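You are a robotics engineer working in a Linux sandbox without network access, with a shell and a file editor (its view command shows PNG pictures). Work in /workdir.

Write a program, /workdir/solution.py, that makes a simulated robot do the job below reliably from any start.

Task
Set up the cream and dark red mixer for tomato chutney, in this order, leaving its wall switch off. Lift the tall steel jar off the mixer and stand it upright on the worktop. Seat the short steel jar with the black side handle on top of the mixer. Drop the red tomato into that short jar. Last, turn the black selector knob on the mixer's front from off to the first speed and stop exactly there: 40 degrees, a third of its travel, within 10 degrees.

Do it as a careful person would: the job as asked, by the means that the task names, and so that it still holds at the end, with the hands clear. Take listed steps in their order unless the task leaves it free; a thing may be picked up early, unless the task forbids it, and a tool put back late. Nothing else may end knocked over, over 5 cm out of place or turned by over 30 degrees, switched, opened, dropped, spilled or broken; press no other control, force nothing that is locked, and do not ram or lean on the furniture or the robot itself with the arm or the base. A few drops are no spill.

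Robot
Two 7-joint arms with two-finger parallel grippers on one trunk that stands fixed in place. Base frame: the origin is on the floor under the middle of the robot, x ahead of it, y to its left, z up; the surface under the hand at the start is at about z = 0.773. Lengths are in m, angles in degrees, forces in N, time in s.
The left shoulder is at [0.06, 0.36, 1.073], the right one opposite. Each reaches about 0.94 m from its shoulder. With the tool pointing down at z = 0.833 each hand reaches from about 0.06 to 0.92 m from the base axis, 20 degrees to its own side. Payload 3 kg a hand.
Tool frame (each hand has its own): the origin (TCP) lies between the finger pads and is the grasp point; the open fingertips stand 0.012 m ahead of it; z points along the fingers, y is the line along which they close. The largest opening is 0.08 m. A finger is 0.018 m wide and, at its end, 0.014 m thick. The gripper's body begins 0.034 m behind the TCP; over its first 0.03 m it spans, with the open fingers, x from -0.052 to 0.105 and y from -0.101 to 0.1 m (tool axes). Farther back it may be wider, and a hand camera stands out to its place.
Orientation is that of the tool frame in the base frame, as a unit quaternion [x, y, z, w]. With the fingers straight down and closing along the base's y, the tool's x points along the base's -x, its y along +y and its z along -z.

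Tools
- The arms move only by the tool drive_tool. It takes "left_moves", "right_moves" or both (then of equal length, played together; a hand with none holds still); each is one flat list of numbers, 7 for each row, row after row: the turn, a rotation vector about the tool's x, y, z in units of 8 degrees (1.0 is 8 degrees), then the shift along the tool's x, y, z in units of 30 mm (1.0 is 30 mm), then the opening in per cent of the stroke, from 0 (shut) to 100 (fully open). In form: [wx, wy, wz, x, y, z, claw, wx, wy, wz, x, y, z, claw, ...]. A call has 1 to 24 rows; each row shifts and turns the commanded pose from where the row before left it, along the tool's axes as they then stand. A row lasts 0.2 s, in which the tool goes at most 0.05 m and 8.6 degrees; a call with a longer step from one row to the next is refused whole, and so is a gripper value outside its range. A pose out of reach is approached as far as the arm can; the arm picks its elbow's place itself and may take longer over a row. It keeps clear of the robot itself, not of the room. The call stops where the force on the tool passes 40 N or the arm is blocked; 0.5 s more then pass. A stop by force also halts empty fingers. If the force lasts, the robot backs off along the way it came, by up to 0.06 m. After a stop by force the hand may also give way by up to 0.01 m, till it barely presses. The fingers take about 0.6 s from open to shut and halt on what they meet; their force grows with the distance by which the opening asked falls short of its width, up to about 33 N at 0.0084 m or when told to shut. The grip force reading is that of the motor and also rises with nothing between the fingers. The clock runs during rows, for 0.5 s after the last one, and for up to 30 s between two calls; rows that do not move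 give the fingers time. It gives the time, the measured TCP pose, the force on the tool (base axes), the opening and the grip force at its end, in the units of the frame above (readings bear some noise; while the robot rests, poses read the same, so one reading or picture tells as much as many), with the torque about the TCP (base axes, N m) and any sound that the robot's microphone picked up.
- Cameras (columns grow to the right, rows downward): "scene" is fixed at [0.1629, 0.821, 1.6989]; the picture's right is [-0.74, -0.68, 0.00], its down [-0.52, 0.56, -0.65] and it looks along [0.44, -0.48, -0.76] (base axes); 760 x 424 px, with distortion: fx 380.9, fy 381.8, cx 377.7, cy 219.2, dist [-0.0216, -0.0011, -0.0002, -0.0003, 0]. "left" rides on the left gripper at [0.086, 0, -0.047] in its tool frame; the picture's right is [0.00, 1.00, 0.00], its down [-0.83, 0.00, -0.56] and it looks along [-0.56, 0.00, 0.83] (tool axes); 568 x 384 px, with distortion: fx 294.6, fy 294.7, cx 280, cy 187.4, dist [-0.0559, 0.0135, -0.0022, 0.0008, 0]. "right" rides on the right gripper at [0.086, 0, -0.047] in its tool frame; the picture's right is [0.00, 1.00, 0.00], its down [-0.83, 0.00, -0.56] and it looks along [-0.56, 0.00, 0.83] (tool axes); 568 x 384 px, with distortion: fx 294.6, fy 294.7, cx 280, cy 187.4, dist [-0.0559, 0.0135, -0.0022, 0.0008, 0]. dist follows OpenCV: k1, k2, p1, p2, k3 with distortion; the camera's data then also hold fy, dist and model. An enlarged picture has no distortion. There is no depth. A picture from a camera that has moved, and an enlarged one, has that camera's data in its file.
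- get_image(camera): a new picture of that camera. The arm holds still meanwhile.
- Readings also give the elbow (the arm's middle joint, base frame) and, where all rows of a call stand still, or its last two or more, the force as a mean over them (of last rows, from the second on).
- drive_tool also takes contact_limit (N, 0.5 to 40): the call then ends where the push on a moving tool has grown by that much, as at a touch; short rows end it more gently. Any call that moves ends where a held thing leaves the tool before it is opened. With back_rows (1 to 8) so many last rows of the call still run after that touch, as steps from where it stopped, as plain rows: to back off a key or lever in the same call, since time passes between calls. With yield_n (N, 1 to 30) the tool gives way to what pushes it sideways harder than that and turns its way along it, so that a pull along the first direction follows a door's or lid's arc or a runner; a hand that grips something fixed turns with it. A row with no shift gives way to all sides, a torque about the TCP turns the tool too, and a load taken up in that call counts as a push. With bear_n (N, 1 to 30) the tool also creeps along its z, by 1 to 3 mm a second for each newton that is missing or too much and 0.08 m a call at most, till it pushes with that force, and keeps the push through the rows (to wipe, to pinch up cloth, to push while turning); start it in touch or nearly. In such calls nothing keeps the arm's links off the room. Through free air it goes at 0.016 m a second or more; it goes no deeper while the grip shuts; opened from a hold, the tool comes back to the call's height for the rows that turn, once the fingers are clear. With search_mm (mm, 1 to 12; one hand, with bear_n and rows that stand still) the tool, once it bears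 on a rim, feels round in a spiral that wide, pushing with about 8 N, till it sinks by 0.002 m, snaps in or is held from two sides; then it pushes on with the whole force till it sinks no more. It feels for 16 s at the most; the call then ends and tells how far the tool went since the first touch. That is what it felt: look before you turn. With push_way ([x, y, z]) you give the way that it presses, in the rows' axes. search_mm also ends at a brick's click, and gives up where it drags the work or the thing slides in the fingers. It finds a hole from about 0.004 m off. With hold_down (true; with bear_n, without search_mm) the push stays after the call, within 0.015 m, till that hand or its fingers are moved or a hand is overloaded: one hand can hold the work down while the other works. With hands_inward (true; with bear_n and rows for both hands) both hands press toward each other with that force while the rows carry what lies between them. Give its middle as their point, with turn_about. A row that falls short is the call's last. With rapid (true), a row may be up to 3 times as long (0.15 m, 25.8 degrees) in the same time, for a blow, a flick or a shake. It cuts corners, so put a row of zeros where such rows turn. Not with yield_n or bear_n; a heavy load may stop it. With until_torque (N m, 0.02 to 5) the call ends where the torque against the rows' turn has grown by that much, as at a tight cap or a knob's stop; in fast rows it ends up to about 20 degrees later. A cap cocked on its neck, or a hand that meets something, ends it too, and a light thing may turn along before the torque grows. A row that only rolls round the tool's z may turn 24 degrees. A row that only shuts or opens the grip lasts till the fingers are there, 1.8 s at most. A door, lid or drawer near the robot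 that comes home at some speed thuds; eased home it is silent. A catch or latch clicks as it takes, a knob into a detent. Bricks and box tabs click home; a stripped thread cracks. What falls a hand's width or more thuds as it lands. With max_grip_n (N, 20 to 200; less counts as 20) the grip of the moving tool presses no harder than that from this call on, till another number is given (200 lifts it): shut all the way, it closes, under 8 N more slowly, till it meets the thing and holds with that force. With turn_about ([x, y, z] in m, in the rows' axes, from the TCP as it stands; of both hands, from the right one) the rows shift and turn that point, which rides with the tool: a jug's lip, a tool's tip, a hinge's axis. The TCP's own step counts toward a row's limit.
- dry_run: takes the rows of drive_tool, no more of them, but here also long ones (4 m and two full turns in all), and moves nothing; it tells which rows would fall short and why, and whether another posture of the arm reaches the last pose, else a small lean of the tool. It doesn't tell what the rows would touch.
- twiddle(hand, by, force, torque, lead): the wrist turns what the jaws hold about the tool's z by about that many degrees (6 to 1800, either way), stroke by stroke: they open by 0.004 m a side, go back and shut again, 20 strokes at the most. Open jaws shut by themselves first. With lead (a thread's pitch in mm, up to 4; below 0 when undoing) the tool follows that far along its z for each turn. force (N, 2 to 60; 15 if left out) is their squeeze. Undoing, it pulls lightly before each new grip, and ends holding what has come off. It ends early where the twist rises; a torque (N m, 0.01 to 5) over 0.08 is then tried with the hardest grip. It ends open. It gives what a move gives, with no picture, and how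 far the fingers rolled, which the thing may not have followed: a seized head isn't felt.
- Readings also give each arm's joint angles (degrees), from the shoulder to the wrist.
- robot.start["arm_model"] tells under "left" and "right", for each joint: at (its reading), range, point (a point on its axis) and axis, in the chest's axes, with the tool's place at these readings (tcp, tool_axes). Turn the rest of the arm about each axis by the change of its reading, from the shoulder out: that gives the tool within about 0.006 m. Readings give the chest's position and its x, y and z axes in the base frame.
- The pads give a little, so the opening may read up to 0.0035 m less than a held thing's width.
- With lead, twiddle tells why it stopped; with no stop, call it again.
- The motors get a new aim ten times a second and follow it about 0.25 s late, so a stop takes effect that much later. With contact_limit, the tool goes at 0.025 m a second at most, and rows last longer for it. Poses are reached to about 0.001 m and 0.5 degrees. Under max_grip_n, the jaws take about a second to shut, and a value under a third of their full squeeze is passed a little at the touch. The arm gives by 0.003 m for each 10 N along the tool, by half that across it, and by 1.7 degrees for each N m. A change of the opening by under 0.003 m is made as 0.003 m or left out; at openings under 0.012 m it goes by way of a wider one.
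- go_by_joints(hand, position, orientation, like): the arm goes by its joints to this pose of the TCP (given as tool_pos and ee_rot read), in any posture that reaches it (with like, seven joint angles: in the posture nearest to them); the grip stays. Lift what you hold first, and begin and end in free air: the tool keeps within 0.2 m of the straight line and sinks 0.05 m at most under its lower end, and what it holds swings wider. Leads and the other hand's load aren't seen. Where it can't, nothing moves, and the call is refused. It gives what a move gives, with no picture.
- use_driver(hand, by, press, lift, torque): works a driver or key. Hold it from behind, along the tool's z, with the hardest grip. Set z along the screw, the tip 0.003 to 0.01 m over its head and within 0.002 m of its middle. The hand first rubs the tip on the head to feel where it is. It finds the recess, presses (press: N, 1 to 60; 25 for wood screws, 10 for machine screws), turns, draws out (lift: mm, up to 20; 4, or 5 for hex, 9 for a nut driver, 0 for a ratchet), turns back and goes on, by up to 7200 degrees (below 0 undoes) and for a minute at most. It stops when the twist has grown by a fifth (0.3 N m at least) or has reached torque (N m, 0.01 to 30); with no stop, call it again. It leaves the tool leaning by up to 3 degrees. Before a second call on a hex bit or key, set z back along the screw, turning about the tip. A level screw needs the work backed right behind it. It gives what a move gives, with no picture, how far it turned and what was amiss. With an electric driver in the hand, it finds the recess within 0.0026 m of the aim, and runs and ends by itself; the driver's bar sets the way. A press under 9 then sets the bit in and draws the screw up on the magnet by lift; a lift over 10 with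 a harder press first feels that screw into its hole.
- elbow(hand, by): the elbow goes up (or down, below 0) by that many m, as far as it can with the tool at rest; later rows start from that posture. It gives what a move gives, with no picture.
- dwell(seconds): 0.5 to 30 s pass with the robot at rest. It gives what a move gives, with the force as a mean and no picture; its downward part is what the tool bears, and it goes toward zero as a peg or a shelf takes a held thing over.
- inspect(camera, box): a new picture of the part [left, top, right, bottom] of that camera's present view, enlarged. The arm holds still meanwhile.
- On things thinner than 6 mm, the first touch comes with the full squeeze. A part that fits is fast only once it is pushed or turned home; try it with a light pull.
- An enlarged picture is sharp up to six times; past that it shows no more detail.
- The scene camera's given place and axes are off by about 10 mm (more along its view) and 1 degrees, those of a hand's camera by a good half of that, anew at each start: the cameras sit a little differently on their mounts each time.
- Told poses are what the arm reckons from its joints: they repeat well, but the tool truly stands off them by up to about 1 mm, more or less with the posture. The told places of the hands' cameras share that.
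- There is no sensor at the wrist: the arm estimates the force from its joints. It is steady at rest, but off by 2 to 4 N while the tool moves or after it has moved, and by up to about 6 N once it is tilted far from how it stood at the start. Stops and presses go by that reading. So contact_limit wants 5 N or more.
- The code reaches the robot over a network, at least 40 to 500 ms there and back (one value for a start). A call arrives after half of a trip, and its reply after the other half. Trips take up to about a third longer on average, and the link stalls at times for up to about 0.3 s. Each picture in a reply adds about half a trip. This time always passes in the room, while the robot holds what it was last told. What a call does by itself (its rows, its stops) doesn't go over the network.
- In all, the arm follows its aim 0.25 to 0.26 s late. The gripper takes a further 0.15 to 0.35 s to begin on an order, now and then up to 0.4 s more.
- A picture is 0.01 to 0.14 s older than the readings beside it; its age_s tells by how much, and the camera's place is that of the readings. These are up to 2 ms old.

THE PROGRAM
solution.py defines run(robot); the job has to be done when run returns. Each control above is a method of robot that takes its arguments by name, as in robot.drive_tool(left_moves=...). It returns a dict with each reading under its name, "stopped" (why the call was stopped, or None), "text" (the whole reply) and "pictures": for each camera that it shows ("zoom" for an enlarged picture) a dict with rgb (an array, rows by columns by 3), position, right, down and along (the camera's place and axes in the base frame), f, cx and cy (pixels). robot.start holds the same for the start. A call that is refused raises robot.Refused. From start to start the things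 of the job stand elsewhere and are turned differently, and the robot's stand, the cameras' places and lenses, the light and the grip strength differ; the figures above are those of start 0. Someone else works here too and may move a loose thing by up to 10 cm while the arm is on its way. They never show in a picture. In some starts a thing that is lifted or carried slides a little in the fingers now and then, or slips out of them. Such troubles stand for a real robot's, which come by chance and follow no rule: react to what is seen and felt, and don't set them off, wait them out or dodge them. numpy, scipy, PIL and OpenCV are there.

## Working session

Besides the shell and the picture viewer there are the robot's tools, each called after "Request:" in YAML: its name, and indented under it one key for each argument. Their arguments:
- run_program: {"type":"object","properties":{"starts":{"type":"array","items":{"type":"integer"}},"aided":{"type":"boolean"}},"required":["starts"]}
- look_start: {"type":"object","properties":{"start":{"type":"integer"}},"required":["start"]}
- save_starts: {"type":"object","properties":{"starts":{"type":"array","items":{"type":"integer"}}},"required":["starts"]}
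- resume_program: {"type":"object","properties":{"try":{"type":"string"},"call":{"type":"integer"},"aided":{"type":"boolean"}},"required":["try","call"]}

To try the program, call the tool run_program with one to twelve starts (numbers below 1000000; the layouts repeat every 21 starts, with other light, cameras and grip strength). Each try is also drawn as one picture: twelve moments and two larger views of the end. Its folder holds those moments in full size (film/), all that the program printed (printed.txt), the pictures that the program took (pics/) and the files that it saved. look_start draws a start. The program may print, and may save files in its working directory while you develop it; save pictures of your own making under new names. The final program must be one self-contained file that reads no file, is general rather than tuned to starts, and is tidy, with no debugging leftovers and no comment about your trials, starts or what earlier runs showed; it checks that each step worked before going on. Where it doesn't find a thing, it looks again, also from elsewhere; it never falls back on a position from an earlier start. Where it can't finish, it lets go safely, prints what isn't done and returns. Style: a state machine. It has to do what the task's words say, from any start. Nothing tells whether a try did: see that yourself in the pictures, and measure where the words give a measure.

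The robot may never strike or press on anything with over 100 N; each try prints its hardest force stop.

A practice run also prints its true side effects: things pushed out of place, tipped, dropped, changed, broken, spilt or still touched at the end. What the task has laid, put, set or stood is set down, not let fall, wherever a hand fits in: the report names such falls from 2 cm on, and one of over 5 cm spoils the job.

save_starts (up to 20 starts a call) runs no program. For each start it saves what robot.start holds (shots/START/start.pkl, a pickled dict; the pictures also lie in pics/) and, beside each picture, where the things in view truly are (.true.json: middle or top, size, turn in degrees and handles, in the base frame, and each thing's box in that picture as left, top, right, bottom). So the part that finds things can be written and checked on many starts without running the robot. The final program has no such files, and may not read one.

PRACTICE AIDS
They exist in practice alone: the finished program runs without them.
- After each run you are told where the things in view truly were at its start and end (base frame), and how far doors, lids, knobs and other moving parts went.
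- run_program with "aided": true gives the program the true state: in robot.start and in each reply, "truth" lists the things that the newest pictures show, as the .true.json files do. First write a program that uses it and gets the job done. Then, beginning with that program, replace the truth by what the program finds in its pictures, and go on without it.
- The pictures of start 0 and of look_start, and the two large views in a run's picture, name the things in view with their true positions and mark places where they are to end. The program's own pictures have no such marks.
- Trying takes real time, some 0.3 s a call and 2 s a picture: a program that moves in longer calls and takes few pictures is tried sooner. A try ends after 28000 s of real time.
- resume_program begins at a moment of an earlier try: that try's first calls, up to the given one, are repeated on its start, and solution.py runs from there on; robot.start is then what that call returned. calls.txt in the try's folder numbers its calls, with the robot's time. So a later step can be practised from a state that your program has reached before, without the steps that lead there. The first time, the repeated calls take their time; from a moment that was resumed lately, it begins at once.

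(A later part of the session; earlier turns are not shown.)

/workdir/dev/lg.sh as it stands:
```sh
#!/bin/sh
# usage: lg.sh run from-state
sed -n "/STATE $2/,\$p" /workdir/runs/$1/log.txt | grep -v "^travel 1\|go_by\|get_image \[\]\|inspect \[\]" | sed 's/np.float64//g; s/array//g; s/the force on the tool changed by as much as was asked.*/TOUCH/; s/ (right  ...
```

Request:
run_program:
  starts: [328,332,335,327,330,331,325,333,321,324]

```text
start 328: the program ran to its end; ended at 339 s after 154 calls; force stops 0; side effects: none; picture: runs/062_start328/film.png
truly, at the start (base frame, m): tall mixer jar middle [0.833, -0.376, 1.029], turned -1.0 degrees; main worktop top [0.628, 0.429, 0.783], turned -1.0 degrees; small mixer jar middle [0.512, -0.166, 0.836], turned 175.0 degrees; mixer jar seat top [0.808, -0.375, 0.943], turned -1.0 degrees; ripe tomato middle [0.439, -0.302, 0.801], turned 110.0 degrees; mixer speed knob middle [0.697, -0.373, 0.851], turned to 0.0 degrees (shut 0.0, open 120.0); tall mixer jar lid middle [0.808, -0.375, 1.135], turned -1.0 degrees; puri press lid middle [0.637, 0.102, 0.907], turned to 110.0 degrees (shut 0.0, open 110.0); pressure cooker lid middle [0.543, -0.715, 1.079], turned 149.0 degrees
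truly, at the end (base frame, m): tall mixer jar middle [0.426, -0.493, 0.869], turned -20.0 degrees; main worktop top [0.628, 0.429, 0.783], turned -1.0 degrees; small mixer jar middle [0.784, -0.379, 0.996], turned -167.0 degrees; mixer jar seat top [0.808, -0.376, 0.943], turned -1.0 degrees; ripe tomato middle [0.797, -0.358, 0.994], turned 55.0 degrees; mixer speed knob middle [0.697, -0.373, 0.851], turned to 40.3 degrees (shut 0.0, open 120.0); mixer grinder middle [0.808, -0.376, 0.874], turned -91.0 degrees; tall mixer jar lid middle [0.403, -0.485, 0.975], turned -20.0 degrees; peppercorn cup middle [0.764, -0.194, 0.821], turned 4.0 degrees; mixer grinder plug middle [0.963, -0.519, 0.958], turned -91.0 degrees; pressure cooker lid middle [0.543, -0.715, 1.079], turned 149.0 degrees; brass pestle middle [0.706, -0.073, 0.871], turned -1.0 degrees; mixer wall switch middle [0.955, -0.599, 0.963], turned to -11.0 degrees (shut -11.0, open 11.0); pressure cooker middle [0.553, -0.722, 0.981], turned 149.0 degrees; mixer grinder cord middle [0.945, -0.475, 0.819]; brass mortar middle [0.597, -0.04, 0.826], turned -1.0 degrees
truly, parts that move: mixer speed knob turns from 0 (shut) to 120 (open) degrees: 0 at the start, 0 to 40.3 on the way, 40.3 at the end; puri press lid turns from 0 (shut) to 110 (open) degrees: 110 at the start, 110 to 110 on the way, 110 at the end; mixer wall switch turns from -11 (shut) to 11 (open) degrees: -11 at the start, -11 to -11 on the way, -11 at the end; coconut scraper crank turns from 0 (shut) to 360 (open) degrees: -0.4 at the start, -0.4 to -0.4 on the way, -0.4 at the end; mixer coupler turns from 0 (shut) to 360 (open) degrees: 0 at the start, 0 to 0 on the way, 0 at the end

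start 332: the program ran to its end; ended at 324 s after 155 calls; force stops 0; side effects: none; picture: runs/062_start332/film.png
truly, at the start (base frame, m): tall mixer jar middle [0.873, -0.059, 1.029], turned 7.0 degrees; main worktop top [0.559, 0.711, 0.784], turned 7.0 degrees; small mixer jar middle [0.439, 0.075, 0.837], turned -15.0 degrees; mixer jar seat top [0.849, -0.061, 0.944], turned 7.0 degrees; ripe tomato middle [0.497, -0.208, 0.802], turned 49.0 degrees; mixer speed knob middle [0.738, -0.074, 0.852], turned to 0.0 degrees (shut 0.0, open 120.0); pressure cooker lid middle [0.634, -0.435, 1.08], turned 157.0 degrees; puri press lid middle [0.614, 0.387, 0.908], turned to 110.0 degrees (shut 0.0, open 110.0); tall mixer jar lid middle [0.849, -0.061, 1.136], turned 7.0 degrees; kadhi ladle middle [0.921, 0.39, 1.259], turned -83.0 degrees; pressure cooker middle [0.645, -0.44, 0.981], turned 157.0 degrees; flour sieve middle [0.907, 0.506, 1.314], turned -83.0 degrees; brass pestle middle [0.706, 0.224, 0.872], turned 7.0 degrees; brass mortar middle [0.593, 0.241, 0.827], turned 7.0 degrees; coconut scraper crank middle [0.891, 0.325, 0.924], turned to -0.4 degrees (shut 0.0, open 360.0); peeled chikoo middle [0.701, 0.361, 0.807], turned 4.0 degrees
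truly, at the end (base frame, m): tall mixer jar middle [0.351, 0.219, 0.869], turned 50.0 degrees; main worktop top [0.559, 0.711, 0.784], turned 7.0 degrees; small mixer jar middle [0.85, -0.084, 0.997], turned -90.0 degrees; mixer jar seat top [0.849, -0.061, 0.944], turned 7.0 degrees; ripe tomato middle [0.869, -0.055, 0.999], turned -2.0 degrees; mixer speed knob middle [0.738, -0.074, 0.852], turned to 40.4 degrees (shut 0.0, open 120.0); mixer grinder middle [0.849, -0.061, 0.875], turned -83.0 degrees; peppercorn cup middle [0.78, 0.112, 0.822], turned 12.0 degrees; mixer grinder plug middle [1.022, -0.182, 0.959], turned -83.0 degrees; brass pestle middle [0.706, 0.224, 0.872], turned 7.0 degrees; mixer wall switch middle [1.025, -0.263, 0.963], turned to -11.0 degrees (shut -11.0, open 11.0); mixer grinder cord middle [0.999, -0.141, 0.82]; brass mortar middle [0.593, 0.241, 0.827], turned 7.0 degrees
truly, parts that move: mixer speed knob turns from 0 (shut) to 120 (open) degrees: 0 at the start, 0 to 40.4 on the way, 40.4 at the end; puri press lid turns from 0 (shut) to 110 (open) degrees: 110 at the start, 110 to 110 on the way, 110 at the end; coconut scraper crank turns from 0 (shut) to 360 (open) degrees: -0.4 at the start, -0.4 to -0.4 on the way, -0.4 at the end; mixer wall switch turns from -11 (shut) to 11 (open) degrees: -11 at the start, -11 to -11 on the way, -11 at the end; mixer coupler turns from 0 (shut) to 360 (open) degrees: -0 at the start, -0 to -0 on the way, -0 at the end; top ladle drawer slides from 0 (shut) to 430 (open) mm: 0 at the start, 0 to 0 on the way, 0 at the end; large burner knob turns from 0 (shut) to 160 (open) degrees: 0 at the start, 0 to 0 on the way, 0 at the end; middle ladle drawer slides from 0 (shut) to 430 (open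) mm: 82.3 at the start, 82.3 to 82.3 on the way, 82.3 at the end

start 335: the program ran to its end; ended at 343 s after 155 calls; force stops 0; side effects: none; picture: runs/062_start335/film.png
truly, at the start (base frame, m): tall mixer jar middle [0.86, -0.006, 1.028], turned 5.0 degrees; main worktop top [0.568, 0.772, 0.783], turned 5.0 degrees; small mixer jar middle [0.506, -0.073, 0.836], turned -150.0 degrees; mixer jar seat top [0.836, -0.008, 0.943], turned 5.0 degrees; ripe tomato middle [0.59, 0.174, 0.801], turned -38.0 degrees; mixer speed knob middle [0.725, -0.018, 0.851], turned to 0.0 degrees (shut 0.0, open 120.0); pressure cooker lid middle [0.61, -0.376, 1.079], turned 155.0 degrees; pressure cooker middle [0.621, -0.381, 0.98], turned 155.0 degrees; tall mixer jar lid middle [0.836, -0.008, 1.135], turned 5.0 degrees; puri press lid middle [0.613, 0.447, 0.907], turned to 110.0 degrees (shut 0.0, open 110.0); kadhi ladle middle [0.921, 0.44, 1.258], turned -85.0 degrees; brass pestle middle [0.701, 0.281, 0.871], turned 5.0 degrees; mixer wall switch middle [1.006, -0.215, 0.963], turned to -11.0 degrees (shut -11.0, open 11.0); flour sieve middle [0.91, 0.557, 1.313], turned -85.0 degrees; mixer grinder plug middle [1.005, -0.134, 0.958], turned -85.0 degrees; mixer grinder middle [0.836, -0.008, 0.874], turned -85.0 degrees
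truly, at the end (base frame, m): tall mixer jar middle [0.364, 0.287, 0.868], turned 46.0 degrees; main worktop top [0.568, 0.772, 0.783], turned 5.0 degrees; small mixer jar middle [0.834, -0.031, 0.996], turned -95.0 degrees; mixer jar seat top [0.836, -0.009, 0.943], turned 5.0 degrees; ripe tomato middle [0.854, -0.007, 0.994], turned -51.0 degrees; mixer speed knob middle [0.725, -0.018, 0.851], turned to 40.2 degrees (shut 0.0, open 120.0); mixer grinder middle [0.836, -0.009, 0.874], turned -85.0 degrees; peppercorn cup middle [0.772, 0.167, 0.821], turned 10.0 degrees; mixer grinder plug middle [1.005, -0.134, 0.958], turned -85.0 degrees; pressure cooker lid middle [0.61, -0.376, 1.079], turned 155.0 degrees; brass pestle middle [0.701, 0.281, 0.871], turned 5.0 degrees; mixer wall switch middle [1.006, -0.215, 0.963], turned to -11.0 degrees (shut -11.0, open 11.0); pressure cooker middle [0.621, -0.381, 0.98], turned 155.0 degrees; mixer grinder cord middle [0.983, -0.092, 0.819]; brass mortar middle [0.589, 0.302, 0.826], turned 5.0 degrees
truly, parts that move: mixer speed knob turns from 0 (shut) to 120 (open) degrees: 0 at the start, 0 to 40.2 on the way, 40.2 at the end; puri press lid turns from 0 (shut) to 110 (open) degrees: 110 at the start, 110 to 110 on the way, 110 at the end; mixer wall switch turns from -11 (shut) to 11 (open) degrees: -11 at the start, -11 to -11 on the way, -11 at the end; coconut scraper crank turns from 0 (shut) to 360 (open) degrees: -0.4 at the start, -0.4 to -0.4 on the way, -0.4 at the end; mixer coupler turns from 0 (shut) to 360 (open) degrees: -0 at the start, -0 to -0 on the way, -0 at the end

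start 327: the program ran to its end; ended at 313 s after 157 calls; force stops 0; side effects: none; picture: runs/062_start327/film.png
truly, at the start (base frame, m): tall mixer jar middle [0.919, -0.123, 1.022], turned 4.0 degrees; main worktop top [0.644, 0.661, 0.777], turned 4.0 degrees; small mixer jar middle [0.517, 0.0, 0.829], turned -146.0 degrees; mixer jar seat top [0.894, -0.125, 0.937], turned 4.0 degrees; ripe tomato middle [0.472, -0.138, 0.795], turned 94.0 degrees; mixer speed knob middle [0.783, -0.132, 0.845], turned to 0.0 degrees (shut 0.0, open 120.0); puri press lid middle [0.682, 0.335, 0.901], turned to 110.0 degrees (shut 0.0, open 110.0); brass mortar middle [0.654, 0.191, 0.82], turned 4.0 degrees; tall mixer jar lid middle [0.894, -0.125, 1.128], turned 4.0 degrees; pressure cooker lid middle [0.66, -0.487, 1.072], turned 154.0 degrees; small mixer jar lid middle [0.464, 0.349, 0.798], turned 4.0 degrees; brass pestle middle [0.766, 0.168, 0.864], turned 4.0 degrees
truly, at the end (base frame, m): tall mixer jar middle [0.432, 0.181, 0.862], turned 44.0 degrees; main worktop top [0.644, 0.661, 0.777], turned 4.0 degrees; small mixer jar middle [0.87, -0.133, 0.989], turned -171.0 degrees; mixer jar seat top [0.894, -0.125, 0.937], turned 4.0 degrees; ripe tomato middle [0.89, -0.109, 0.991], turned 85.0 degrees; mixer speed knob middle [0.783, -0.132, 0.845], turned to 40.7 degrees (shut 0.0, open 120.0); mixer grinder middle [0.894, -0.125, 0.868], turned -86.0 degrees; peppercorn cup middle [0.834, 0.052, 0.815], turned 9.0 degrees; mixer grinder plug middle [1.061, -0.255, 0.952], turned -86.0 degrees; pressure cooker lid middle [0.66, -0.487, 1.072], turned 154.0 degrees; brass pestle middle [0.766, 0.168, 0.864], turned 4.0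 degrees; pressure cooker middle [0.671, -0.492, 0.974], turned 154.0 degrees; mixer wall switch middle [1.06, -0.335, 0.956], turned to -11.0 degrees (shut -11.0, open 11.0); mixer grinder cord middle [1.04, -0.212, 0.813]; brass mortar middle [0.654, 0.191, 0.82], turned 4.0 degrees
truly, parts that move: mixer speed knob turns from 0 (shut) to 120 (open) degrees: 0 at the start, 0 to 40.7 on the way, 40.7 at the end; puri press lid turns from 0 (shut) to 110 (open) degrees: 110 at the start, 110 to 110 on the way, 110 at the end; mixer wall switch turns from -11 (shut) to 11 (open) degrees: -11 at the start, -11 to -11 on the way, -11 at the end; coconut scraper crank turns from 0 (shut) to 360 (open) degrees: -0.4 at the start, -0.4 to -0.4 on the way, -0.4 at the end; mixer coupler turns from 0 (shut) to 360 (open) degrees: -0 at the start, -0 to -0 on the way, -0 at the end

start 330: the program ran to its end; ended at 338 s after 157 calls; force stops 0; side effects: none; picture: runs/062_start330/film.png
truly, at the start (base frame, m): tall mixer jar middle [0.898, 0.043, 1.029], turned 2.0 degrees; main worktop top [0.648, 0.835, 0.784], turned 2.0 degrees; small mixer jar middle [0.608, 0.147, 0.837], turned 96.0 degrees; mixer jar seat top [0.874, 0.042, 0.944], turned 2.0 degrees; ripe tomato middle [0.507, 0.367, 0.802], turned -99.0 degrees; mixer speed knob middle [0.762, 0.038, 0.852], turned to 0.0 degrees (shut 0.0, open 120.0); pressure cooker lid middle [0.628, -0.313, 1.08], turned 152.0 degrees; tall mixer jar lid middle [0.874, 0.042, 1.136], turned 2.0 degrees; puri press lid middle [0.676, 0.508, 0.908], turned to 110.0 degrees (shut 0.0, open 110.0); pressure cooker middle [0.639, -0.318, 0.981], turned 152.0 degrees; small mixer jar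 lid middle [0.458, 0.529, 0.805], turned 2.0 degrees; brass mortar middle [0.643, 0.365, 0.827], turned 2.0 degrees
truly, at the end (base frame, m): tall mixer jar middle [0.459, -0.1, 0.869], turned -12.0 degrees; main worktop top [0.648, 0.835, 0.784], turned 2.0 degrees; small mixer jar middle [0.893, 0.054, 0.997], turned 36.0 degrees; ripe tomato middle [0.885, 0.025, 0.997], turned -144.0 degrees; mixer speed knob middle [0.762, 0.038, 0.852], turned to 39.9 degrees (shut 0.0, open 120.0); mixer grinder middle [0.874, 0.042, 0.875], turned -88.0 degrees; tall mixer jar lid middle [0.435, -0.095, 0.976], turned -12.0 degrees; peppercorn cup middle [0.819, 0.22, 0.822], turned 7.0 degrees; mixer grinder plug middle [1.036, -0.093, 0.959], turned -88.0 degrees; pressure cooker lid middle [0.628, -0.313, 1.08], turned 152.0 degrees; brass pestle middle [0.754, 0.338, 0.872], turned 2.0 degrees; mixer wall switch middle [1.033, -0.173, 0.964], turned to -11.0 degrees (shut -11.0, open 11.0); pressure cooker middle [0.639, -0.318, 0.981], turned 152.0 degrees; mixer grinder cord middle [1.016, -0.05, 0.82]; brass mortar middle [0.643, 0.365, 0.827], turned 2.0 degrees
truly, parts that move: mixer speed knob turns from 0 (shut) to 120 (open) degrees: 0 at the start, 0 to 39.9 on the way, 39.9 at the end; puri press lid turns from 0 (shut) to 110 (open) degrees: 110 at the start, 110 to 110 on the way, 110 at the end; large burner knob turns from 0 (shut) to 160 (open) degrees: 0 at the start, 0 to 0 on the way, 0 at the end; mixer wall switch turns from -11 (shut) to 11 (open) degrees: -11 at the start, -11 to -11 on the way, -11 at the end; coconut scraper crank turns from 0 (shut) to 360 (open) degrees: -0.4 at the start, -0.4 to -0.4 on the way, -0.4 at the end; top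 ladle drawer slides from 0 (shut) to 430 (open) mm: 0 at the start, 0 to 0 on the way, 0 at the end; mixer coupler turns from 0 (shut) to 360 (open) degrees: 0 at the start, 0 to 0 on the way, 0 at the end

start 331: the program ran to its end; ended at 421 s after 180 calls; force stops 0; side effects: none; picture: runs/062_start331/film.png
truly, at the start (base frame, m): tall mixer jar middle [0.894, -0.362, 1.013], turned -1.0 degrees; main worktop top [0.685, 0.442, 0.767], turned -1.0 degrees; small mixer jar middle [0.639, -0.24, 0.82], turned -2.0 degrees; mixer jar seat top [0.87, -0.362, 0.927], turned -1.0 degrees; ripe tomato middle [0.425, -0.309, 0.785], turned 117.0 degrees; mixer speed knob middle [0.758, -0.36, 0.835], turned to 0.0 degrees (shut 0.0, open 120.0); tall mixer jar lid middle [0.87, -0.362, 1.119], turned -1.0 degrees; puri press lid middle [0.696, 0.114, 0.891], turned to 110.0 degrees (shut 0.0, open 110.0); pressure cooker lid middle [0.607, -0.703, 1.063], turned 149.0 degrees; kadhi ladle middle [1.001, 0.076, 1.242], turned -91.0 degrees; flour sieve middle [1.002, 0.193, 1.297], turned -91.0 degrees
truly, at the end (base frame, m): tall mixer jar middle [0.487, -0.479, 0.853], turned -17.0 degrees; main worktop top [0.685, 0.442, 0.767], turned -1.0 degrees; small mixer jar middle [0.891, -0.35, 0.98], turned 32.0 degrees; mixer jar seat top [0.87, -0.362, 0.927], turned -1.0 degrees; ripe tomato middle [0.878, -0.38, 0.987], turned 19.0 degrees; mixer speed knob middle [0.759, -0.36, 0.835], turned to 40.4 degrees (shut 0.0, open 120.0); mixer grinder middle [0.87, -0.362, 0.858], turned -91.0 degrees; tall mixer jar lid middle [0.464, -0.472, 0.959], turned -17.0 degrees; peppercorn cup middle [0.824, -0.181, 0.805], turned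 4.0 degrees; mixer grinder plug middle [1.025, -0.505, 0.942], turned -91.0 degrees; pressure cooker lid middle [0.607, -0.703, 1.063], turned 149.0 degrees; mixer wall switch middle [1.018, -0.585, 0.947], turned to -11.0 degrees (shut -11.0, open 11.0); brass pestle middle [0.766, -0.06, 0.855], turned -1.0 degrees; pressure cooker middle [0.617, -0.71, 0.965], turned 149.0 degrees; mixer grinder cord middle [1.008, -0.461, 0.803]; brass mortar middle [0.656, -0.028, 0.81], turned -1.0 degrees
truly, parts that move: mixer speed knob turns from 0 (shut) to 120 (open) degrees: 0 at the start, 0 to 40.4 on the way, 40.4 at the end; puri press lid turns from 0 (shut) to 110 (open) degrees: 110 at the start, 110 to 110 on the way, 110 at the end; mixer wall switch turns from -11 (shut) to 11 (open) degrees: -11 at the start, -11 to -11 on the way, -11 at the end; coconut scraper crank turns from 0 (shut) to 360 (open) degrees: -0.4 at the start, -0.4 to -0.4 on the way, -0.4 at the end; large burner knob turns from 0 (shut) to 160 (open) degrees: 0 at the start, 0 to 0 on the way, 0 at the end; mixer coupler turns from 0 (shut) to 360 (open) degrees: -0 at the start, -0 to -0 on the way, -0 at the end
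Setback in take_short_jar: the short jar is no longer where it was

start 325: the program ran to its end; ended at 381 s after 181 calls; force stops 0; side effects: none; picture: runs/062_start325/film.png
truly, at the start (base frame, m): tall mixer jar middle [0.812, -0.318, 1.013], turned -3.0 degrees; main worktop top [0.635, 0.494, 0.768], turned -3.0 degrees; small mixer jar middle [0.358, -0.208, 0.82], turned -91.0 degrees; mixer jar seat top [0.788, -0.317, 0.928], turned -3.0 degrees; ripe tomato middle [0.492, -0.09, 0.786], turned 86.0 degrees; mixer speed knob middle [0.677, -0.31, 0.836], turned to 0.0 degrees (shut 0.0, open 120.0); puri press lid middle [0.633, 0.166, 0.892], turned to 110.0 degrees (shut 0.0, open 110.0); tall mixer jar lid middle [0.788, -0.317, 1.119], turned -3.0 degrees; pressure cooker lid middle [0.511, -0.648, 1.063], turned 147.0 degrees; pressure cooker middle [0.521, -0.654, 0.965], turned 147.0 degrees; brass mortar middle [0.588, 0.026, 0.811], turned -3.0 degrees; brass pestle middle [0.696, -0.011, 0.855], turned -3.0 degrees; small mixer jar lid middle [0.418, 0.206, 0.789], turned -3.0 degrees
truly, at the end (base frame, m): tall mixer jar middle [0.382, 0.042, 0.853], turned 45.0 degrees; main worktop top [0.635, 0.494, 0.768], turned -3.0 degrees; small mixer jar middle [0.807, -0.331, 0.98], turned -42.0 degrees; mixer jar seat top [0.788, -0.317, 0.928], turned -3.0 degrees; ripe tomato middle [0.804, -0.304, 0.982], turned 121.0 degrees; mixer speed knob middle [0.677, -0.311, 0.836], turned to 40.7 degrees (shut 0.0, open 120.0); mixer grinder middle [0.788, -0.317, 0.859], turned -93.0 degrees; peppercorn cup middle [0.749, -0.134, 0.806], turned 2.0 degrees; mixer grinder plug middle [0.937, -0.466, 0.943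], turned -93.0 degrees; pressure cooker lid middle [0.511, -0.648, 1.063], turned 147.0 degrees; mixer wall switch middle [0.927, -0.545, 0.947], turned to -11.0 degrees (shut -11.0, open 11.0); brass pestle middle [0.696, -0.011, 0.855], turned -3.0 degrees; pressure cooker middle [0.521, -0.654, 0.965], turned 147.0 degrees; mixer grinder cord middle [0.921, -0.421, 0.804]; brass mortar middle [0.588, 0.026, 0.811], turned -3.0 degrees
truly, parts that move: mixer speed knob turns from 0 (shut) to 120 (open) degrees: 0 at the start, 0 to 40.7 on the way, 40.7 at the end; puri press lid turns from 0 (shut) to 110 (open) degrees: 110 at the start, 110 to 110 on the way, 110 at the end; mixer wall switch turns from -11 (shut) to 11 (open) degrees: -11 at the start, -11 to -11 on the way, -11 at the end; coconut scraper crank turns from 0 (shut) to 360 (open) degrees: -0.4 at the start, -0.4 to -0.4 on the way, -0.4 at the end; mixer coupler turns from 0 (shut) to 360 (open) degrees: -0 at the start, -0 to -0 on the way, -0 at the end
Setback in take_short_jar: the short jar is no longer where it was

start 333: the program ran to its end; ended at 309 s after 155 calls; force stops 0; side effects: none; picture: runs/062_start333/film.png
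truly, at the start (base frame, m): tall mixer jar middle [0.873, -0.141, 1.028], turned -1.0 degrees; main worktop top [0.666, 0.663, 0.783], turned -1.0 degrees; small mixer jar middle [0.634, -0.101, 0.835], turned 63.0 degrees; mixer jar seat top [0.849, -0.141, 0.943], turned -1.0 degrees; ripe tomato middle [0.432, 0.193, 0.801], turned -68.0 degrees; mixer speed knob middle [0.737, -0.138, 0.851], turned to 0.0 degrees (shut 0.0, open 120.0); tall mixer jar lid middle [0.849, -0.141, 1.134], turned -1.0 degrees; pressure cooker lid middle [0.585, -0.482, 1.078], turned 149.0 degrees; puri press lid middle [0.676, 0.336, 0.907], turned to 110.0 degrees (shut 0.0, open 110.0); pressure cooker middle [0.595, -0.488, 0.98], turned 149.0 degrees; brass mortar middle [0.636, 0.194, 0.826], turned -1.0 degrees; small mixer jar lid middle [0.46, 0.368, 0.804], turned -1.0 degrees
truly, at the end (base frame, m): tall mixer jar middle [0.513, 0.05, 0.868], turned 12.0 degrees; main worktop top [0.666, 0.663, 0.783], turned -1.0 degrees; small mixer jar middle [0.851, -0.117, 0.995], turned 84.0 degrees; mixer jar seat top [0.849, -0.141, 0.943], turned -1.0 degrees; ripe tomato middle [0.867, -0.148, 1.001], turned 145.0 degrees; mixer speed knob middle [0.737, -0.138, 0.851], turned to 40.6 degrees (shut 0.0, open 120.0); mixer grinder middle [0.849, -0.141, 0.874], turned -91.0 degrees; tall mixer jar lid middle [0.489, 0.046, 0.974], turned 12.0 degrees; mixer grinder plug middle [1.004, -0.284, 0.958], turned -91.0 degrees; peppercorn cup middle [0.804, 0.04, 0.821], turned 4.0 degrees; pressure cooker lid middle [0.585, -0.482, 1.078], turned 149.0 degrees; mixer wall switch middle [0.996, -0.364, 0.962], turned to -11.0 degrees (shut -11.0, open 11.0); pressure cooker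 middle [0.595, -0.488, 0.98], turned 149.0 degrees; brass pestle middle [0.745, 0.162, 0.87], turned -1.0 degrees; mixer grinder cord middle [0.986, -0.24, 0.819]
truly, parts that move: mixer speed knob turns from 0 (shut) to 120 (open) degrees: 0 at the start, 0 to 40.6 on the way, 40.6 at the end; puri press lid turns from 0 (shut) to 110 (open) degrees: 110 at the start, 110 to 110 on the way, 110 at the end; mixer wall switch turns from -11 (shut) to 11 (open) degrees: -11 at the start, -11 to -11 on the way, -11 at the end; coconut scraper crank turns from 0 (shut) to 360 (open) degrees: -0.4 at the start, -0.4 to -0.4 on the way, -0.4 at the end; top ladle drawer slides from 0 (shut) to 430 (open) mm: 62 at the start, 62 to 62 on the way, 62 at the end; mixer coupler turns from 0 (shut) to 360 (open) degrees: -0 at the start, -0 to -0 on the way, -0 at the end

start 321: the program ran to its end; ended at 414 s after 180 calls; force stops 0; side effects: none; picture: runs/062_start321/film.png
truly, at the start (base frame, m): tall mixer jar middle [0.86, -0.05, 1.026], turned 4.0 degrees; main worktop top [0.577, 0.732, 0.781], turned 4.0 degrees; small mixer jar middle [0.55, -0.13, 0.833], turned 154.0 degrees; mixer jar seat top [0.836, -0.052, 0.941], turned 4.0 degrees; ripe tomato middle [0.342, 0.166, 0.799], turned 113.0 degrees; mixer speed knob middle [0.725, -0.06, 0.849], turned to 0.0 degrees (shut 0.0, open 120.0); pressure cooker lid middle [0.606, -0.416, 1.076], turned 154.0 degrees; puri press lid middle [0.619, 0.406, 0.904], turned to 110.0 degrees (shut 0.0, open 110.0); pressure cooker middle [0.616, -0.421, 0.978], turned 154.0 degrees; tall mixer jar lid middle [0.836, -0.052, 1.132], turned 4.0 degrees; brass mortar middle [0.592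, 0.261, 0.824], turned 4.0 degrees; brass pestle middle [0.704, 0.24, 0.868], turned 4.0 degrees; kadhi ladle middle [0.926, 0.396, 1.255], turned -86.0 degrees; peeled chikoo middle [0.705, 0.376, 0.804], turned 1.0 degrees; small mixer jar lid middle [0.4, 0.418, 0.802], turned 4.0 degrees; small steel bowl middle [0.714, 0.382, 0.796], turned 92.0 degrees
truly, at the end (base frame, m): tall mixer jar middle [0.525, 0.11, 0.866], turned 14.0 degrees; main worktop top [0.577, 0.732, 0.781], turned 4.0 degrees; small mixer jar middle [0.812, -0.055, 0.993], turned -172.0 degrees; mixer jar seat top [0.836, -0.051, 0.941], turned 4.0 degrees; mixer speed knob middle [0.725, -0.059, 0.849], turned to 40.4 degrees (shut 0.0, open 120.0); mixer grinder middle [0.836, -0.051, 0.872], turned -86.0 degrees; tall mixer jar lid middle [0.501, 0.104, 0.972], turned 14.0 degrees; mixer grinder plug middle [1.004, -0.179, 0.956], turned -86.0 degrees; peppercorn cup middle [0.774, 0.124, 0.818], turned 10.0 degrees; pressure cooker lid middle [0.606, -0.416, 1.076], turned 154.0 degrees; mixer wall switch middle [1.004, -0.26, 0.96], turned to -11.0 degrees (shut -11.0, open 11.0); pressure cooker middle [0.616, -0.421, 0.978], turned 154.0 degrees; brass pestle middle [0.704, 0.24, 0.868], turned 4.0 degrees; mixer grinder cord middle [0.982, -0.137, 0.816]
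truly, parts that move: mixer speed knob turns from 0 (shut) to 120 (open) degrees: 0 at the start, 0 to 40.4 on the way, 40.4 at the end; puri press lid turns from 0 (shut) to 110 (open) degrees: 110 at the start, 110 to 110 on the way, 110 at the end; mixer wall switch turns from -11 (shut) to 11 (open) degrees: -11 at the start, -11 to -11 on the way, -11 at the end; coconut scraper crank turns from 0 (shut) to 360 (open) degrees: -0.4 at the start, -0.4 to -0.4 on the way, -0.4 at the end; mixer coupler turns from 0 (shut) to 360 (open) degrees: 0 at the start, 0 to 0 on the way, 0 at the end
Setback in take_tall_jar: a move was stopped

start 324: the program ran to its end; ended at 443 s after 182 calls; force stops 0; side effects: none; picture: runs/062_start324/film.png
truly, at the start (base frame, m): tall mixer jar middle [0.86, 0.08, 1.029], turned 5.0 degrees; main worktop top [0.563, 0.856, 0.783], turned 5.0 degrees; small mixer jar middle [0.581, 0.22, 0.836], turned 135.0 degrees; ripe tomato middle [0.398, 0.306, 0.801], turned 40.0 degrees; mixer speed knob middle [0.725, 0.067, 0.851], turned to 0.0 degrees (shut 0.0, open 120.0); pressure cooker lid middle [0.612, -0.291, 1.079], turned 155.0 degrees; tea pan middle [0.668, -0.56, 0.966], turned -175.0 degrees; small burner knob middle [0.503, -0.576, 0.841], turned to 0.0 degrees (shut 0.0, open 160.0); large burner knob middle [0.486, -0.4, 0.841], turned to 0.0 degrees (shut 0.0, open 160.0); pressure cooker middle [0.623, -0.296, 0.981], turned 155.0 degrees; puri press lid middle [0.61, 0.532, 0.907], turned to 110.0 degrees (shut 0.0, open 110.0); medium burner knob middle [0.519, -0.751, 0.841], turned to 0.0 degrees (shut 0.0, open 160.0); brass mortar middle [0.586, 0.386, 0.826], turned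 5.0 degrees; small mixer jar lid middle [0.392, 0.539, 0.804], turned 5.0 degrees
truly, at the end (base frame, m): tall mixer jar middle [0.431, -0.1, 0.869], turned 2.0 degrees; main worktop top [0.563, 0.856, 0.783], turned 5.0 degrees; small mixer jar middle [0.844, 0.101, 0.996], turned 72.0 degrees; mixer speed knob middle [0.725, 0.068, 0.851], turned to 39.9 degrees (shut 0.0, open 120.0); mixer grinder middle [0.836, 0.078, 0.874], turned -85.0 degrees; tall mixer jar lid middle [0.407, -0.101, 0.975], turned 2.0 degrees; pressure cooker lid middle [0.612, -0.291, 1.079], turned 155.0 degrees; peppercorn cup middle [0.77, 0.252, 0.821], turned 11.0 degrees; pressure cooker middle [0.623, -0.296, 0.981], turned 155.0 degrees; mixer wall switch middle [1.007, -0.128, 0.963], turned to -11.0 degrees (shut -11.0, open 11.0); mixer grinder cord middle [0.983, -0.005, 0.819]; brass pestle middle [0.699, 0.366, 0.871], turned 5.0 degrees
truly, parts that move: mixer speed knob turns from 0 (shut) to 120 (open) degrees: 0 at the start, 0 to 39.9 on the way, 39.9 at the end; small burner knob turns from 0 (shut) to 160 (open) degrees: 0 at the start, 0 to 0 on the way, 0 at the end; large burner knob turns from 0 (shut) to 160 (open) degrees: 0 at the start, 0 to 0 on the way, 0 at the end; puri press lid turns from 0 (shut) to 110 (open) degrees: 110 at the start, 110 to 110 on the way, 110 at the end; medium burner knob turns from 0 (shut) to 160 (open) degrees: 0 at the start, 0 to 0 on the way, 0 at the end; mixer wall switch turns from -11 (shut) to 11 (open) degrees: -11 at the start, -11 to -11 on the way, -11 at the end; coconut scraper crank turns from 0 (shut) to 360 (open) degrees: -0.4 at the start, -0.4 to -0.4 on the way, -0.4 at the end; top ladle drawer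 slides from 0 (shut) to 430 (open) mm: 0 at the start, 0 to 0 on the way, 0 at the end
```

```bash
cd /workdir; dev/lg.sh 062_start321 take_tall_jar 60 200 | grep -v "^plans\|pic \|^ring" | head -24; for r in runs/062*; do echo -n "$(basename $r) "; grep "^tall jar down\|^short jar down\|^squeeze\|^red share" $r/log.txt | awk '{printf "%s:%s ", $1,$NF}'; echo; done
```

```text
STATE take_tall_jar
plan stand the tall jar on the worktop 1440 -1.2211 24.873 3.8321 16.8452 [('grip', (55.0), (-88.0)), ('place', (55.0), (-79.0))]
  drive r t 67.2 [0.8363, -0.0519, 1.2014] F [-1.8, -0.5, 0.5] w 0.06 g 0.0 q [24, 39, 0, 55, -16, 55, -152] 
  drive r t 71.8 [0.8361, -0.0515, 1.1442] F [-1.2, -2.9, 1.1] w 0.06 g 0.0 q [24, 38, 0, 65, -18, 46, -149] 
  drive r t 74.0 [0.8357, -0.0516, 1.1452] F [-0.3, -1.2, 4.3] w 0.0342 g 39.7 q [23, 37, 0, 65, -17, 46, -149] 
  drive r t 76.2 [0.8358, -0.0521, 1.2014] F [-1.4, -1.0, -0.3] w 0.0 g 30.9 q [23, 38, 1, 56, -16, 54, -152] ['stopped in row 8: the held thing left the tool; the commanded pose is now the measured o
SETBACK a move was stopped
STATE recover
  drive r t 78.2 [0.8359, -0.0522, 1.2012] F [-1.9, -0.6, 0.0] w 0.0603 g 0.0 q [23, 38, 1, 56, -16, 54, -152] 
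  drive r t 80.4 [0.8353, -0.0522, 1.2314] F [-0.3, -1.7, -1.4] w 0.0603 g 0.1 q [23, 41, 2, 47, -16, 60, -153] 
  drive r t 81.7 [0.8357, -0.0522, 1.2538] F [-1.2, 0.8, 0.2] w 0.0603 g 0.1 q [24, 45, 2, 36, -15, 66, -155] 
STATE inspect_mixer
  drive r t 83.2 [0.8357, -0.0523, 1.2537] F [-1.3, 0.7, 0.2] w 0.08 g 0.0 q [24, 45, 2, 36, -15, 66, -155] 
on mixer [ 0.8358 -0.0547  0.9403] [False, False, False, False] None
STATE survey
survey [False, False, False, False] [(([-0.0002, -0.0029,  0.16  ]), (4.168721291490721)), (([-0.2694, -0.0689,  0.    ]), (154.0)), (([-0.4775,  0.2536, -0.    ]), (0.0))]
STATE choose_step
options {'take_tall_jar': (-1.33), 'change_arms': (-1.89)}
STATE take_tall_jar
plan stand the tall jar on the worktop 1440 -1.2081 25.3464 3.8123 16.918 [('grip', (45.0), (-89.0)), ('place', (45.0), (-79.0))]
  drive r t 134.6 [0.836, -0.055, 1.2012] F [-1.1, -1.2, -1.2] w 0.06 g 0.1 q [22, 32, 1, 70, -26, 38, -144] 
  drive r t 139.1 [0.8357, -0.0548, 1.1448] F [-1.9, -1.3, -0.4] w 0.06 g 0.2 q [23, 33, 0, 76, -29, 31, -139] 
  drive r t 141.5 [0.8354, -0.0542, 1.1447] F [-2.1, -0.8, -0.8] w 0.0339 g 39.5 q [23, 33, 0, 76, -29, 31, -139] 
  drive r t 143.8 [0.8363, -0.055, 1.2009] F [-0.5, -1.0, -7.4] w 0.0339 g 40.1 q [22, 32, 2, 70, -26, 38, -143] 
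062_start321 tall:0.0018 short:0.0044 red:0.0 squeeze:15.7 red:0.279 
062_start324 tall:0.0017 short:0.0037 red:0.0 squeeze:10.9 red:0.2783 
062_start325 tall:0.0019 short:0.0041 red:0.0 squeeze:13.8 red:0.3567 
062_start327 tall:0.0011 short:0.0021 red:0.0 squeeze:12.5 red:0.3086 
062_start328 tall:0.0009 short:0.0028 red:0.0 squeeze:8.4 red:0.2916 
062_start330 tall:0.002 short:0.0011 red:0.0 squeeze:10.1 red:0.3478 
062_start331 tall:0.0023 short:0.0051 red:0.0 squeeze:13.4 red:0.3334 
062_start332 tall:0.0009 short:0.0007 red:0.0 squeeze:14.7 red:0.351 
062_start333 tall:0.0019 short:0.0037 red:0.0 squeeze:16.6 red:0.3608 
062_start335 tall:0.0019 short:0.0025 red:0.0 squeeze:15.3 red:0.3066 
```

```bash
cd /workdir; cat src/a_base.py src/c_mixer.py; cat dev/final.py
```

```text
"""Sets up the mixer for tomato chutney.

A state machine (Job) takes the tall jar off the mixer, seats the short jar, drops the tomato in and
turns the knob to the first speed, all with the arm that is nearer to the mixer. Things are found with
that arm's camera, which is calibrated against the mixer and the fingers. After each step and after each
setback the mixer and the worktop are looked at afresh, and what is seen there decides what comes next.

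Lengths are in metres and angles in degrees, unless it is said otherwise.
"""

import copy
from collections import namedtuple
from types import SimpleNamespace

import cv2
import numpy as np
from scipy import ndimage
from scipy.optimize import least_squares
from scipy.spatial.transform import Rotation

UP = np.array([0.0, 0.0, 1.0])
ROUGH_WORKTOP = 0.773
STROKE = 0.08
CAMERA_AT = np.array([0.086, 0.0, -0.047])
CAMERA_TILT = 34.2


# ---------------------------------------------------------------- geometry

def turn(axis, degrees):
    """Rotation matrices about a unit axis; axes and angles broadcast."""
    vector = np.radians(degrees)[..., None] * np.asarray(axis, float)
    matrix = Rotation.from_rotvec(vector.reshape(-1, 3)).as_matrix()
    return matrix.reshape(vector.shape + (3,))


def attitude(heading, pitch, roll=0.0):
    """Tool axes for fingers that point `pitch` below level; at roll 180 the camera is on top."""
    return turn(UP, heading) @ turn([0, 1, 0], np.add(pitch, 90.0)) @ turn(UP, roll)


def level(heading):
    angle = np.radians(heading)
    return np.stack([np.cos(angle), np.sin(angle), 0 * angle], -1)


def bearing(vector):
    return np.degrees(np.arctan2(vector[..., 1], vector[..., 0]))


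def wrap(degrees):
    return (degrees + 180.0) % 360.0 - 180.0


def norm(vector):
    return np.linalg.norm(vector, axis=-1)


def unit(vector):
    return vector / np.maximum(norm(vector), 1e-9)[..., None]


def rotation_vector(matrix):
    return Rotation.from_matrix(np.array(matrix).reshape(-1, 3, 3)).as_rotvec().reshape(matrix.shape[:-1])


def combinations(*axes):
    return [grid.ravel() for grid in np.meshgrid(*axes, indexing="ij")]


def span(half, step):
    return step * np.arange(-round(half / step), round(half / step) + 1)


def vectors(x, y, z):
    return np.stack(np.broadcast_arrays(x, y, z), -1).astype(float)


class Pose:
    """An origin and three axes (as columns); both may be stacks of many."""

    def __init__(self, origin, axes):
        shape = np.broadcast_shapes(np.shape(origin)[:-1], np.shape(axes)[:-2])
        self.origin = np.broadcast_to(np.asarray(origin, float), shape + (3,))
        self.axes = np.broadcast_to(axes, shape + (3, 3))

    def __getitem__(self, index):
        return Pose(self.origin[index], self.axes[index])

    def __matmul__(self, other):
        return Pose(self.place(other.origin), self.axes @ other.axes)

    @property
    def heading(self):
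        return bearing(self.axes[..., 0])

    @property
    def tilt(self):
        return np.degrees(np.arccos(np.clip(self.axes[..., 2, 2], -1.0, 1.0)))

    def place(self, local):
        return self.origin + np.einsum("...ij,...j->...i", self.axes, np.asarray(local, float))

    def local(self, points):
        return np.einsum("...ji,...j->...i", self.axes, points - self.origin)

    def inverse(self):
        return Pose(self.local(np.zeros(3)), np.swapaxes(self.axes, -1, -2))

    def shifted(self, shift):
        return Pose(self.origin + shift, self.axes)

    def raised(self, height):
        return self.shifted(vectors(0.0, 0.0, height))

    def turned(self, rotation, pivot):
        return Pose(pivot, rotation) @ self.shifted(-pivot)

    def towards(self, other, part):
        twist = np.degrees(rotation_vector(other.axes @ np.swapaxes(self.axes, -1, -2)))
        return Pose(self.origin + part * (other.origin - self.origin),
                    turn(unit(twist), part * norm(twist)) @ self.axes)


def upright(foot, heading=0.0):
    return Pose(foot, turn(UP, heading))


def viewing_pose(target, distance, heading, dip, roll):
    """The tool pose whose camera looks at `target` from `distance` away, `dip` below level."""
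    camera = attitude(heading, dip, roll)
    axes = camera @ turn([0, 1, 0], CAMERA_TILT)
    return Pose(target - np.asarray(distance)[..., None] * camera[..., 2] - axes @ CAMERA_AT, axes)


# ---------------------------------------------------------------- arm model

class Chain:
    """Kinematics of one arm, for many postures at once (radians)."""

    def __init__(self, start, hand):
        model = start["arm_model"][hand]
        chest, origin = np.array(start["chest axes"]), np.array(start["chest position"])
        self.zero = np.radians(model["at"])
        self.low, self.high = np.radians(model["range"]).T
        self.points = np.array(model["point"]) @ chest + origin
        self.axes = unit(np.array(model["axis"]) @ chest)
        self.tcp = np.array(model["tcp"]) @ chest + origin
        self.tool = (np.array(model["tool_axes"]) @ chest).T
        self.shoulder = self.points[0]

    def forward(self, q):
        """The tool's pose, and a point and the axis of each joint."""
        steps = turn(self.axes, np.degrees(q - self.zero))
        spin, shift = np.broadcast_to(np.eye(3), q.shape[:-1] + (3, 3)), 0.0
        points, axes = [], []
        for i, point in enumerate(self.points):
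            points.append(spin @ point + shift)
            axes.append(spin @ self.axes[i])
            spin = spin @ steps[..., i, :, :]
            shift = points[-1] - spin @ point
        return Pose(spin @ self.tcp + shift, spin @ self.tool), np.stack(points, -2), np.stack(axes, -2)

    def approach(self, q, goal, rounds, tidy=0.0):
        """Least joint motion towards the poses; `tidy` also draws the elbow upright."""
        for _ in range(rounds):
            tool, points, spins = self.forward(q)
            twist = rotation_vector(goal.axes @ np.swapaxes(tool.axes, -1, -2))
            error = np.concatenate([goal.origin - tool.origin, 0.2 * twist], -1)
            columns = np.concatenate([np.cross(spins, tool.origin[..., None, :] - points), 0.2 * spins], -1)
            jacobian = np.swapaxes(columns, -1, -2)
            wish = -tidy * q * [0, 0, 1, 0, 0, 0, 0]
            rest = error[..., None] - jacobian @ wish[..., None]
            step = wish + (columns @ np.linalg.solve(jacobian @ columns + 1e-4 * np.eye(6), rest))[..., 0]
            step /= np.maximum(1.0, np.abs(step).max(-1, keepdims=True) / 0.5)
            q = np.clip(q + step, self.low, self.high)
        return q, norm(error)

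    def ease(self, q, error=0.0):
        """Degrees left to the nearest joint stop, straight elbow or straight wrist."""
        room = np.degrees(np.minimum(q - self.low, self.high - q).min(-1))
        room = np.minimum(room, np.degrees(q[..., 3]) - 27.0)
        room = np.minimum(room, np.degrees(q[..., 5]))
        return np.where(error < 0.002, room, -90.0)

    def solve(self, goal):
        """The easiest elbow-up posture for each pose, and its ease."""
        q = np.zeros((3,) + goal.origin.shape[:-1] + (7,)) + np.radians([0.0, 10, 0, 100, 0, 70, 0])
        q[..., 0] = self.axes[0, 2] * np.radians(bearing(goal.origin - self.shoulder))
        q.T[6] = np.radians([-170.0, -70.0, 30.0])
        q, _ = self.approach(q, goal, 14, tidy=0.7)
        q, error = self.approach(q, goal, 4)
        ease = self.ease(q, error)
        return np.choose(ease.argmax(0)[..., None], q), ease.max(0)

    def follow(self, path):
        """Postures along a list of poses, and the least ease on the way."""
        q, ease = self.solve(path[0])
        postures = []
        for goal in path:
            q, error = self.approach(q, goal, 4)
            postures.append(q)
            ease = np.minimum(ease, self.ease(q, error))
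        return np.array(postures), ease


# ---------------------------------------------------------------- the mixer
# Its pose has the origin at its foot and the x axis from its front to its back.

SEAT_HEIGHT = 0.160
SEAT_PLAY = 0.009
COLLAR_TOP = 0.182
KNOB = np.array([-0.121, 0.0, 0.068])
KNOB_FACE = np.array([-0.126, 0.0, 0.068])
COLLAR_FOOT, PLINTH_TOP = Ring(0.0679, 0.1595), Ring(0.1011, 0.0321)
PLINTH_SQUARENESS = 2.757
DIAL_BACK, DIAL_FRONT = Ring(0.0301, -0.0933), Ring(0.0292, -0.0995)


def mixer_borders(view, mixer):
    """The mixer's borders that face the camera, each with red on its left and cream on its right."""
    collar, collar_way = circle(*COLLAR_FOOT)
    around, _ = circle(1.0, 0.0)
    plinth = PLINTH_TOP.radius * around / np.linalg.norm(around, PLINTH_SQUARENESS, axis=1, keepdims=True)
    plinth_way = unit(np.roll(plinth, 1, 0) - np.roll(plinth, -1, 0))
    spoke = circle(1.0, 0.0, 36)[0][:, ::-1]
    dial_back, dial_front = (radius * spoke + [x, 0.0, KNOB[2]] for radius, x in (DIAL_BACK, DIAL_FRONT))
    dial_way = np.cross([-1, 0, 0], spoke)
    points, tangents, facing = joined([(collar, collar_way, np.cross(collar_way, UP)),
                                       (plinth + PLINTH_TOP.height * UP, plinth_way, np.cross(UP, plinth_way)),
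                                       (dial_back, dial_way, spoke),
                                       (dial_front, dial_way, -spoke)])
    seen = (facing * unit(mixer.local(view.at) - points)).sum(1) > 0.12
    return points[seen], tangents[seen]


def match_mixer(view, guess, reach, step, turns):
    """The mixer pose on a grid round `guess` that suits the picture best, and its score."""
    shifts = vectors(*combinations(span(reach[0], step), span(reach[1], step)), 0.0)
    gap = max(1.5, 0.7 * step * view.scale(guess.origin))
    best = guess, 0.0
    for extra in turns:
        mixer = upright(guess.origin, guess.heading + extra)
        pixels, across = view.trace(mixer.shifted(shifts[:, None]), mixer_borders(view, mixer))
        change = np.minimum(-step_across(view.red, pixels, across, gap) / 25.0,
                            step_across(view.rgb[..., 1], pixels, across, gap) / 60.0)
        score = (np.clip(change, 0, 1) * view.inside(pixels)).mean(1)
        if score.max() > best[1]:
            best = mixer.shifted(shifts[score.argmax()]), score.max()
    return best


def fit_mixer(sightings, guess, width, mount=None, fingers=()):
    """The mixer pose that suits the sightings; given a `mount`, that is calibrated as well."""
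    def mixer_at(x):
        return upright(guess.origin + 0.01 * x[:3], guess.heading + 5.0 * x[3])

    def misfits(x):
        trial = None if mount is None else 0.007 * x[4:]
        edges = [s.misfit(mixer_at(x), trial) for s in sightings] + [s.misfit(s.pose, trial) for s in fingers]
        return np.concatenate([tame(np.concatenate(edges), width), 0.3 * x[:4], 2.0 * x[4:]])

    x = least_squares(misfits, np.zeros(4) if mount is None else np.r_[np.zeros(4), mount / 0.007]).x
    if mount is not None:
        mount[:] = 0.007 * x[4:]
    return mixer_at(x)


def sight_mixer(view, guess):
    """The mixer's borders and pose in one picture, near `guess`; None if they are not there."""
    mixer, _ = match_mixer(view, guess, (0.12, 0.12), 0.008, [0])
    mixer, _ = match_mixer(view, mixer, (0.012, 0.012), 0.003, span(20, 4))
    for reach in (0.006, 0.004, 0.003):
        sighting = Sighting(view, mixer, mixer_borders(view, mixer), reach, red_to_cream, 0.0005)
        mixer = sighting.pose = fit_mixer([sighting], mixer, 3.0)
    return sighting if (np.abs(sighting.misfit(mixer)) < 3.0).sum() >= 30 else None


def find_mixer(views):
    """A first pose of the mixer from any pictures that may show it."""
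    ahead = upright([0.8, 0.0, ROUGH_WORKTOP])
    matches = [(*match_mixer(view, ahead, (0.3, 0.75), 0.012, [0]), view) for view in views]
    for mixer, score, view in sorted(matches, key=lambda match: -match[1]):
        sighting = sight_mixer(view, mixer) if score > 0.15 else None
        if sighting:
            return sighting.pose
    return None


def finger_edges(side):
    """The outline of an open finger's light back in the tool's axes, with the light on its right."""
    x, inner, outer, tip = 0.0081, 0.0506, 0.0557, 0.0101
    points, tangents = joined([line([x, inner, -0.002], [x, inner, tip], 12),
                               line([x, 0.0502, tip], [x, 0.0528, tip], 8),
                               line([x, outer, tip], [x, outer, -0.001], 12),
                               line([x, 0.0565, -0.005], [x, 0.0633, -0.015], 10)])
    return points * [1, side, 1], side * tangents * [1, side, 1]


def sight_fingers(views, tool):
    """Both open fingers, against the darkest background that the views offer; `tool` goes with the last."""
    view = copy.copy(views[-1])
    view.grey = np.min([each.grey for each in views], 0)
    shifts = vectors(0.0, *combinations(span(0.016, 0.0008), span(0.024, 0.0008)))
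    trials = Pose(tool.place(shifts), tool.axes)
    sightings = []
    for edges in map(finger_edges, (-1, 1)):
        pixels, across = view.trace(trials[:, None], edges)
        score = (np.tanh(step_across(view.grey, pixels, across, 3.0) / 25.0) * view.inside(pixels)).mean(1)
        if score.max() > 0.6:
            sightings.append(Sighting(view, trials[score.argmax()], edges, 0.0012, dark_to_light, 0.0002))
            sightings[-1].pose = tool
    return sightings
import glob,re,sys
s=''.join(open(p).read() for p in sorted(glob.glob('/workdir/src/[a-h]_*.py')))
s=s.replace(' as refusal:',':')
s=''.join(l for l in s.splitlines(True) if not l.strip().startswith('trace('))
open(sys.argv[1],'w').write(s)
for i,l in enumerate(s.splitlines()):
    if len(l)>120: print(i+1,len(l),l)
```

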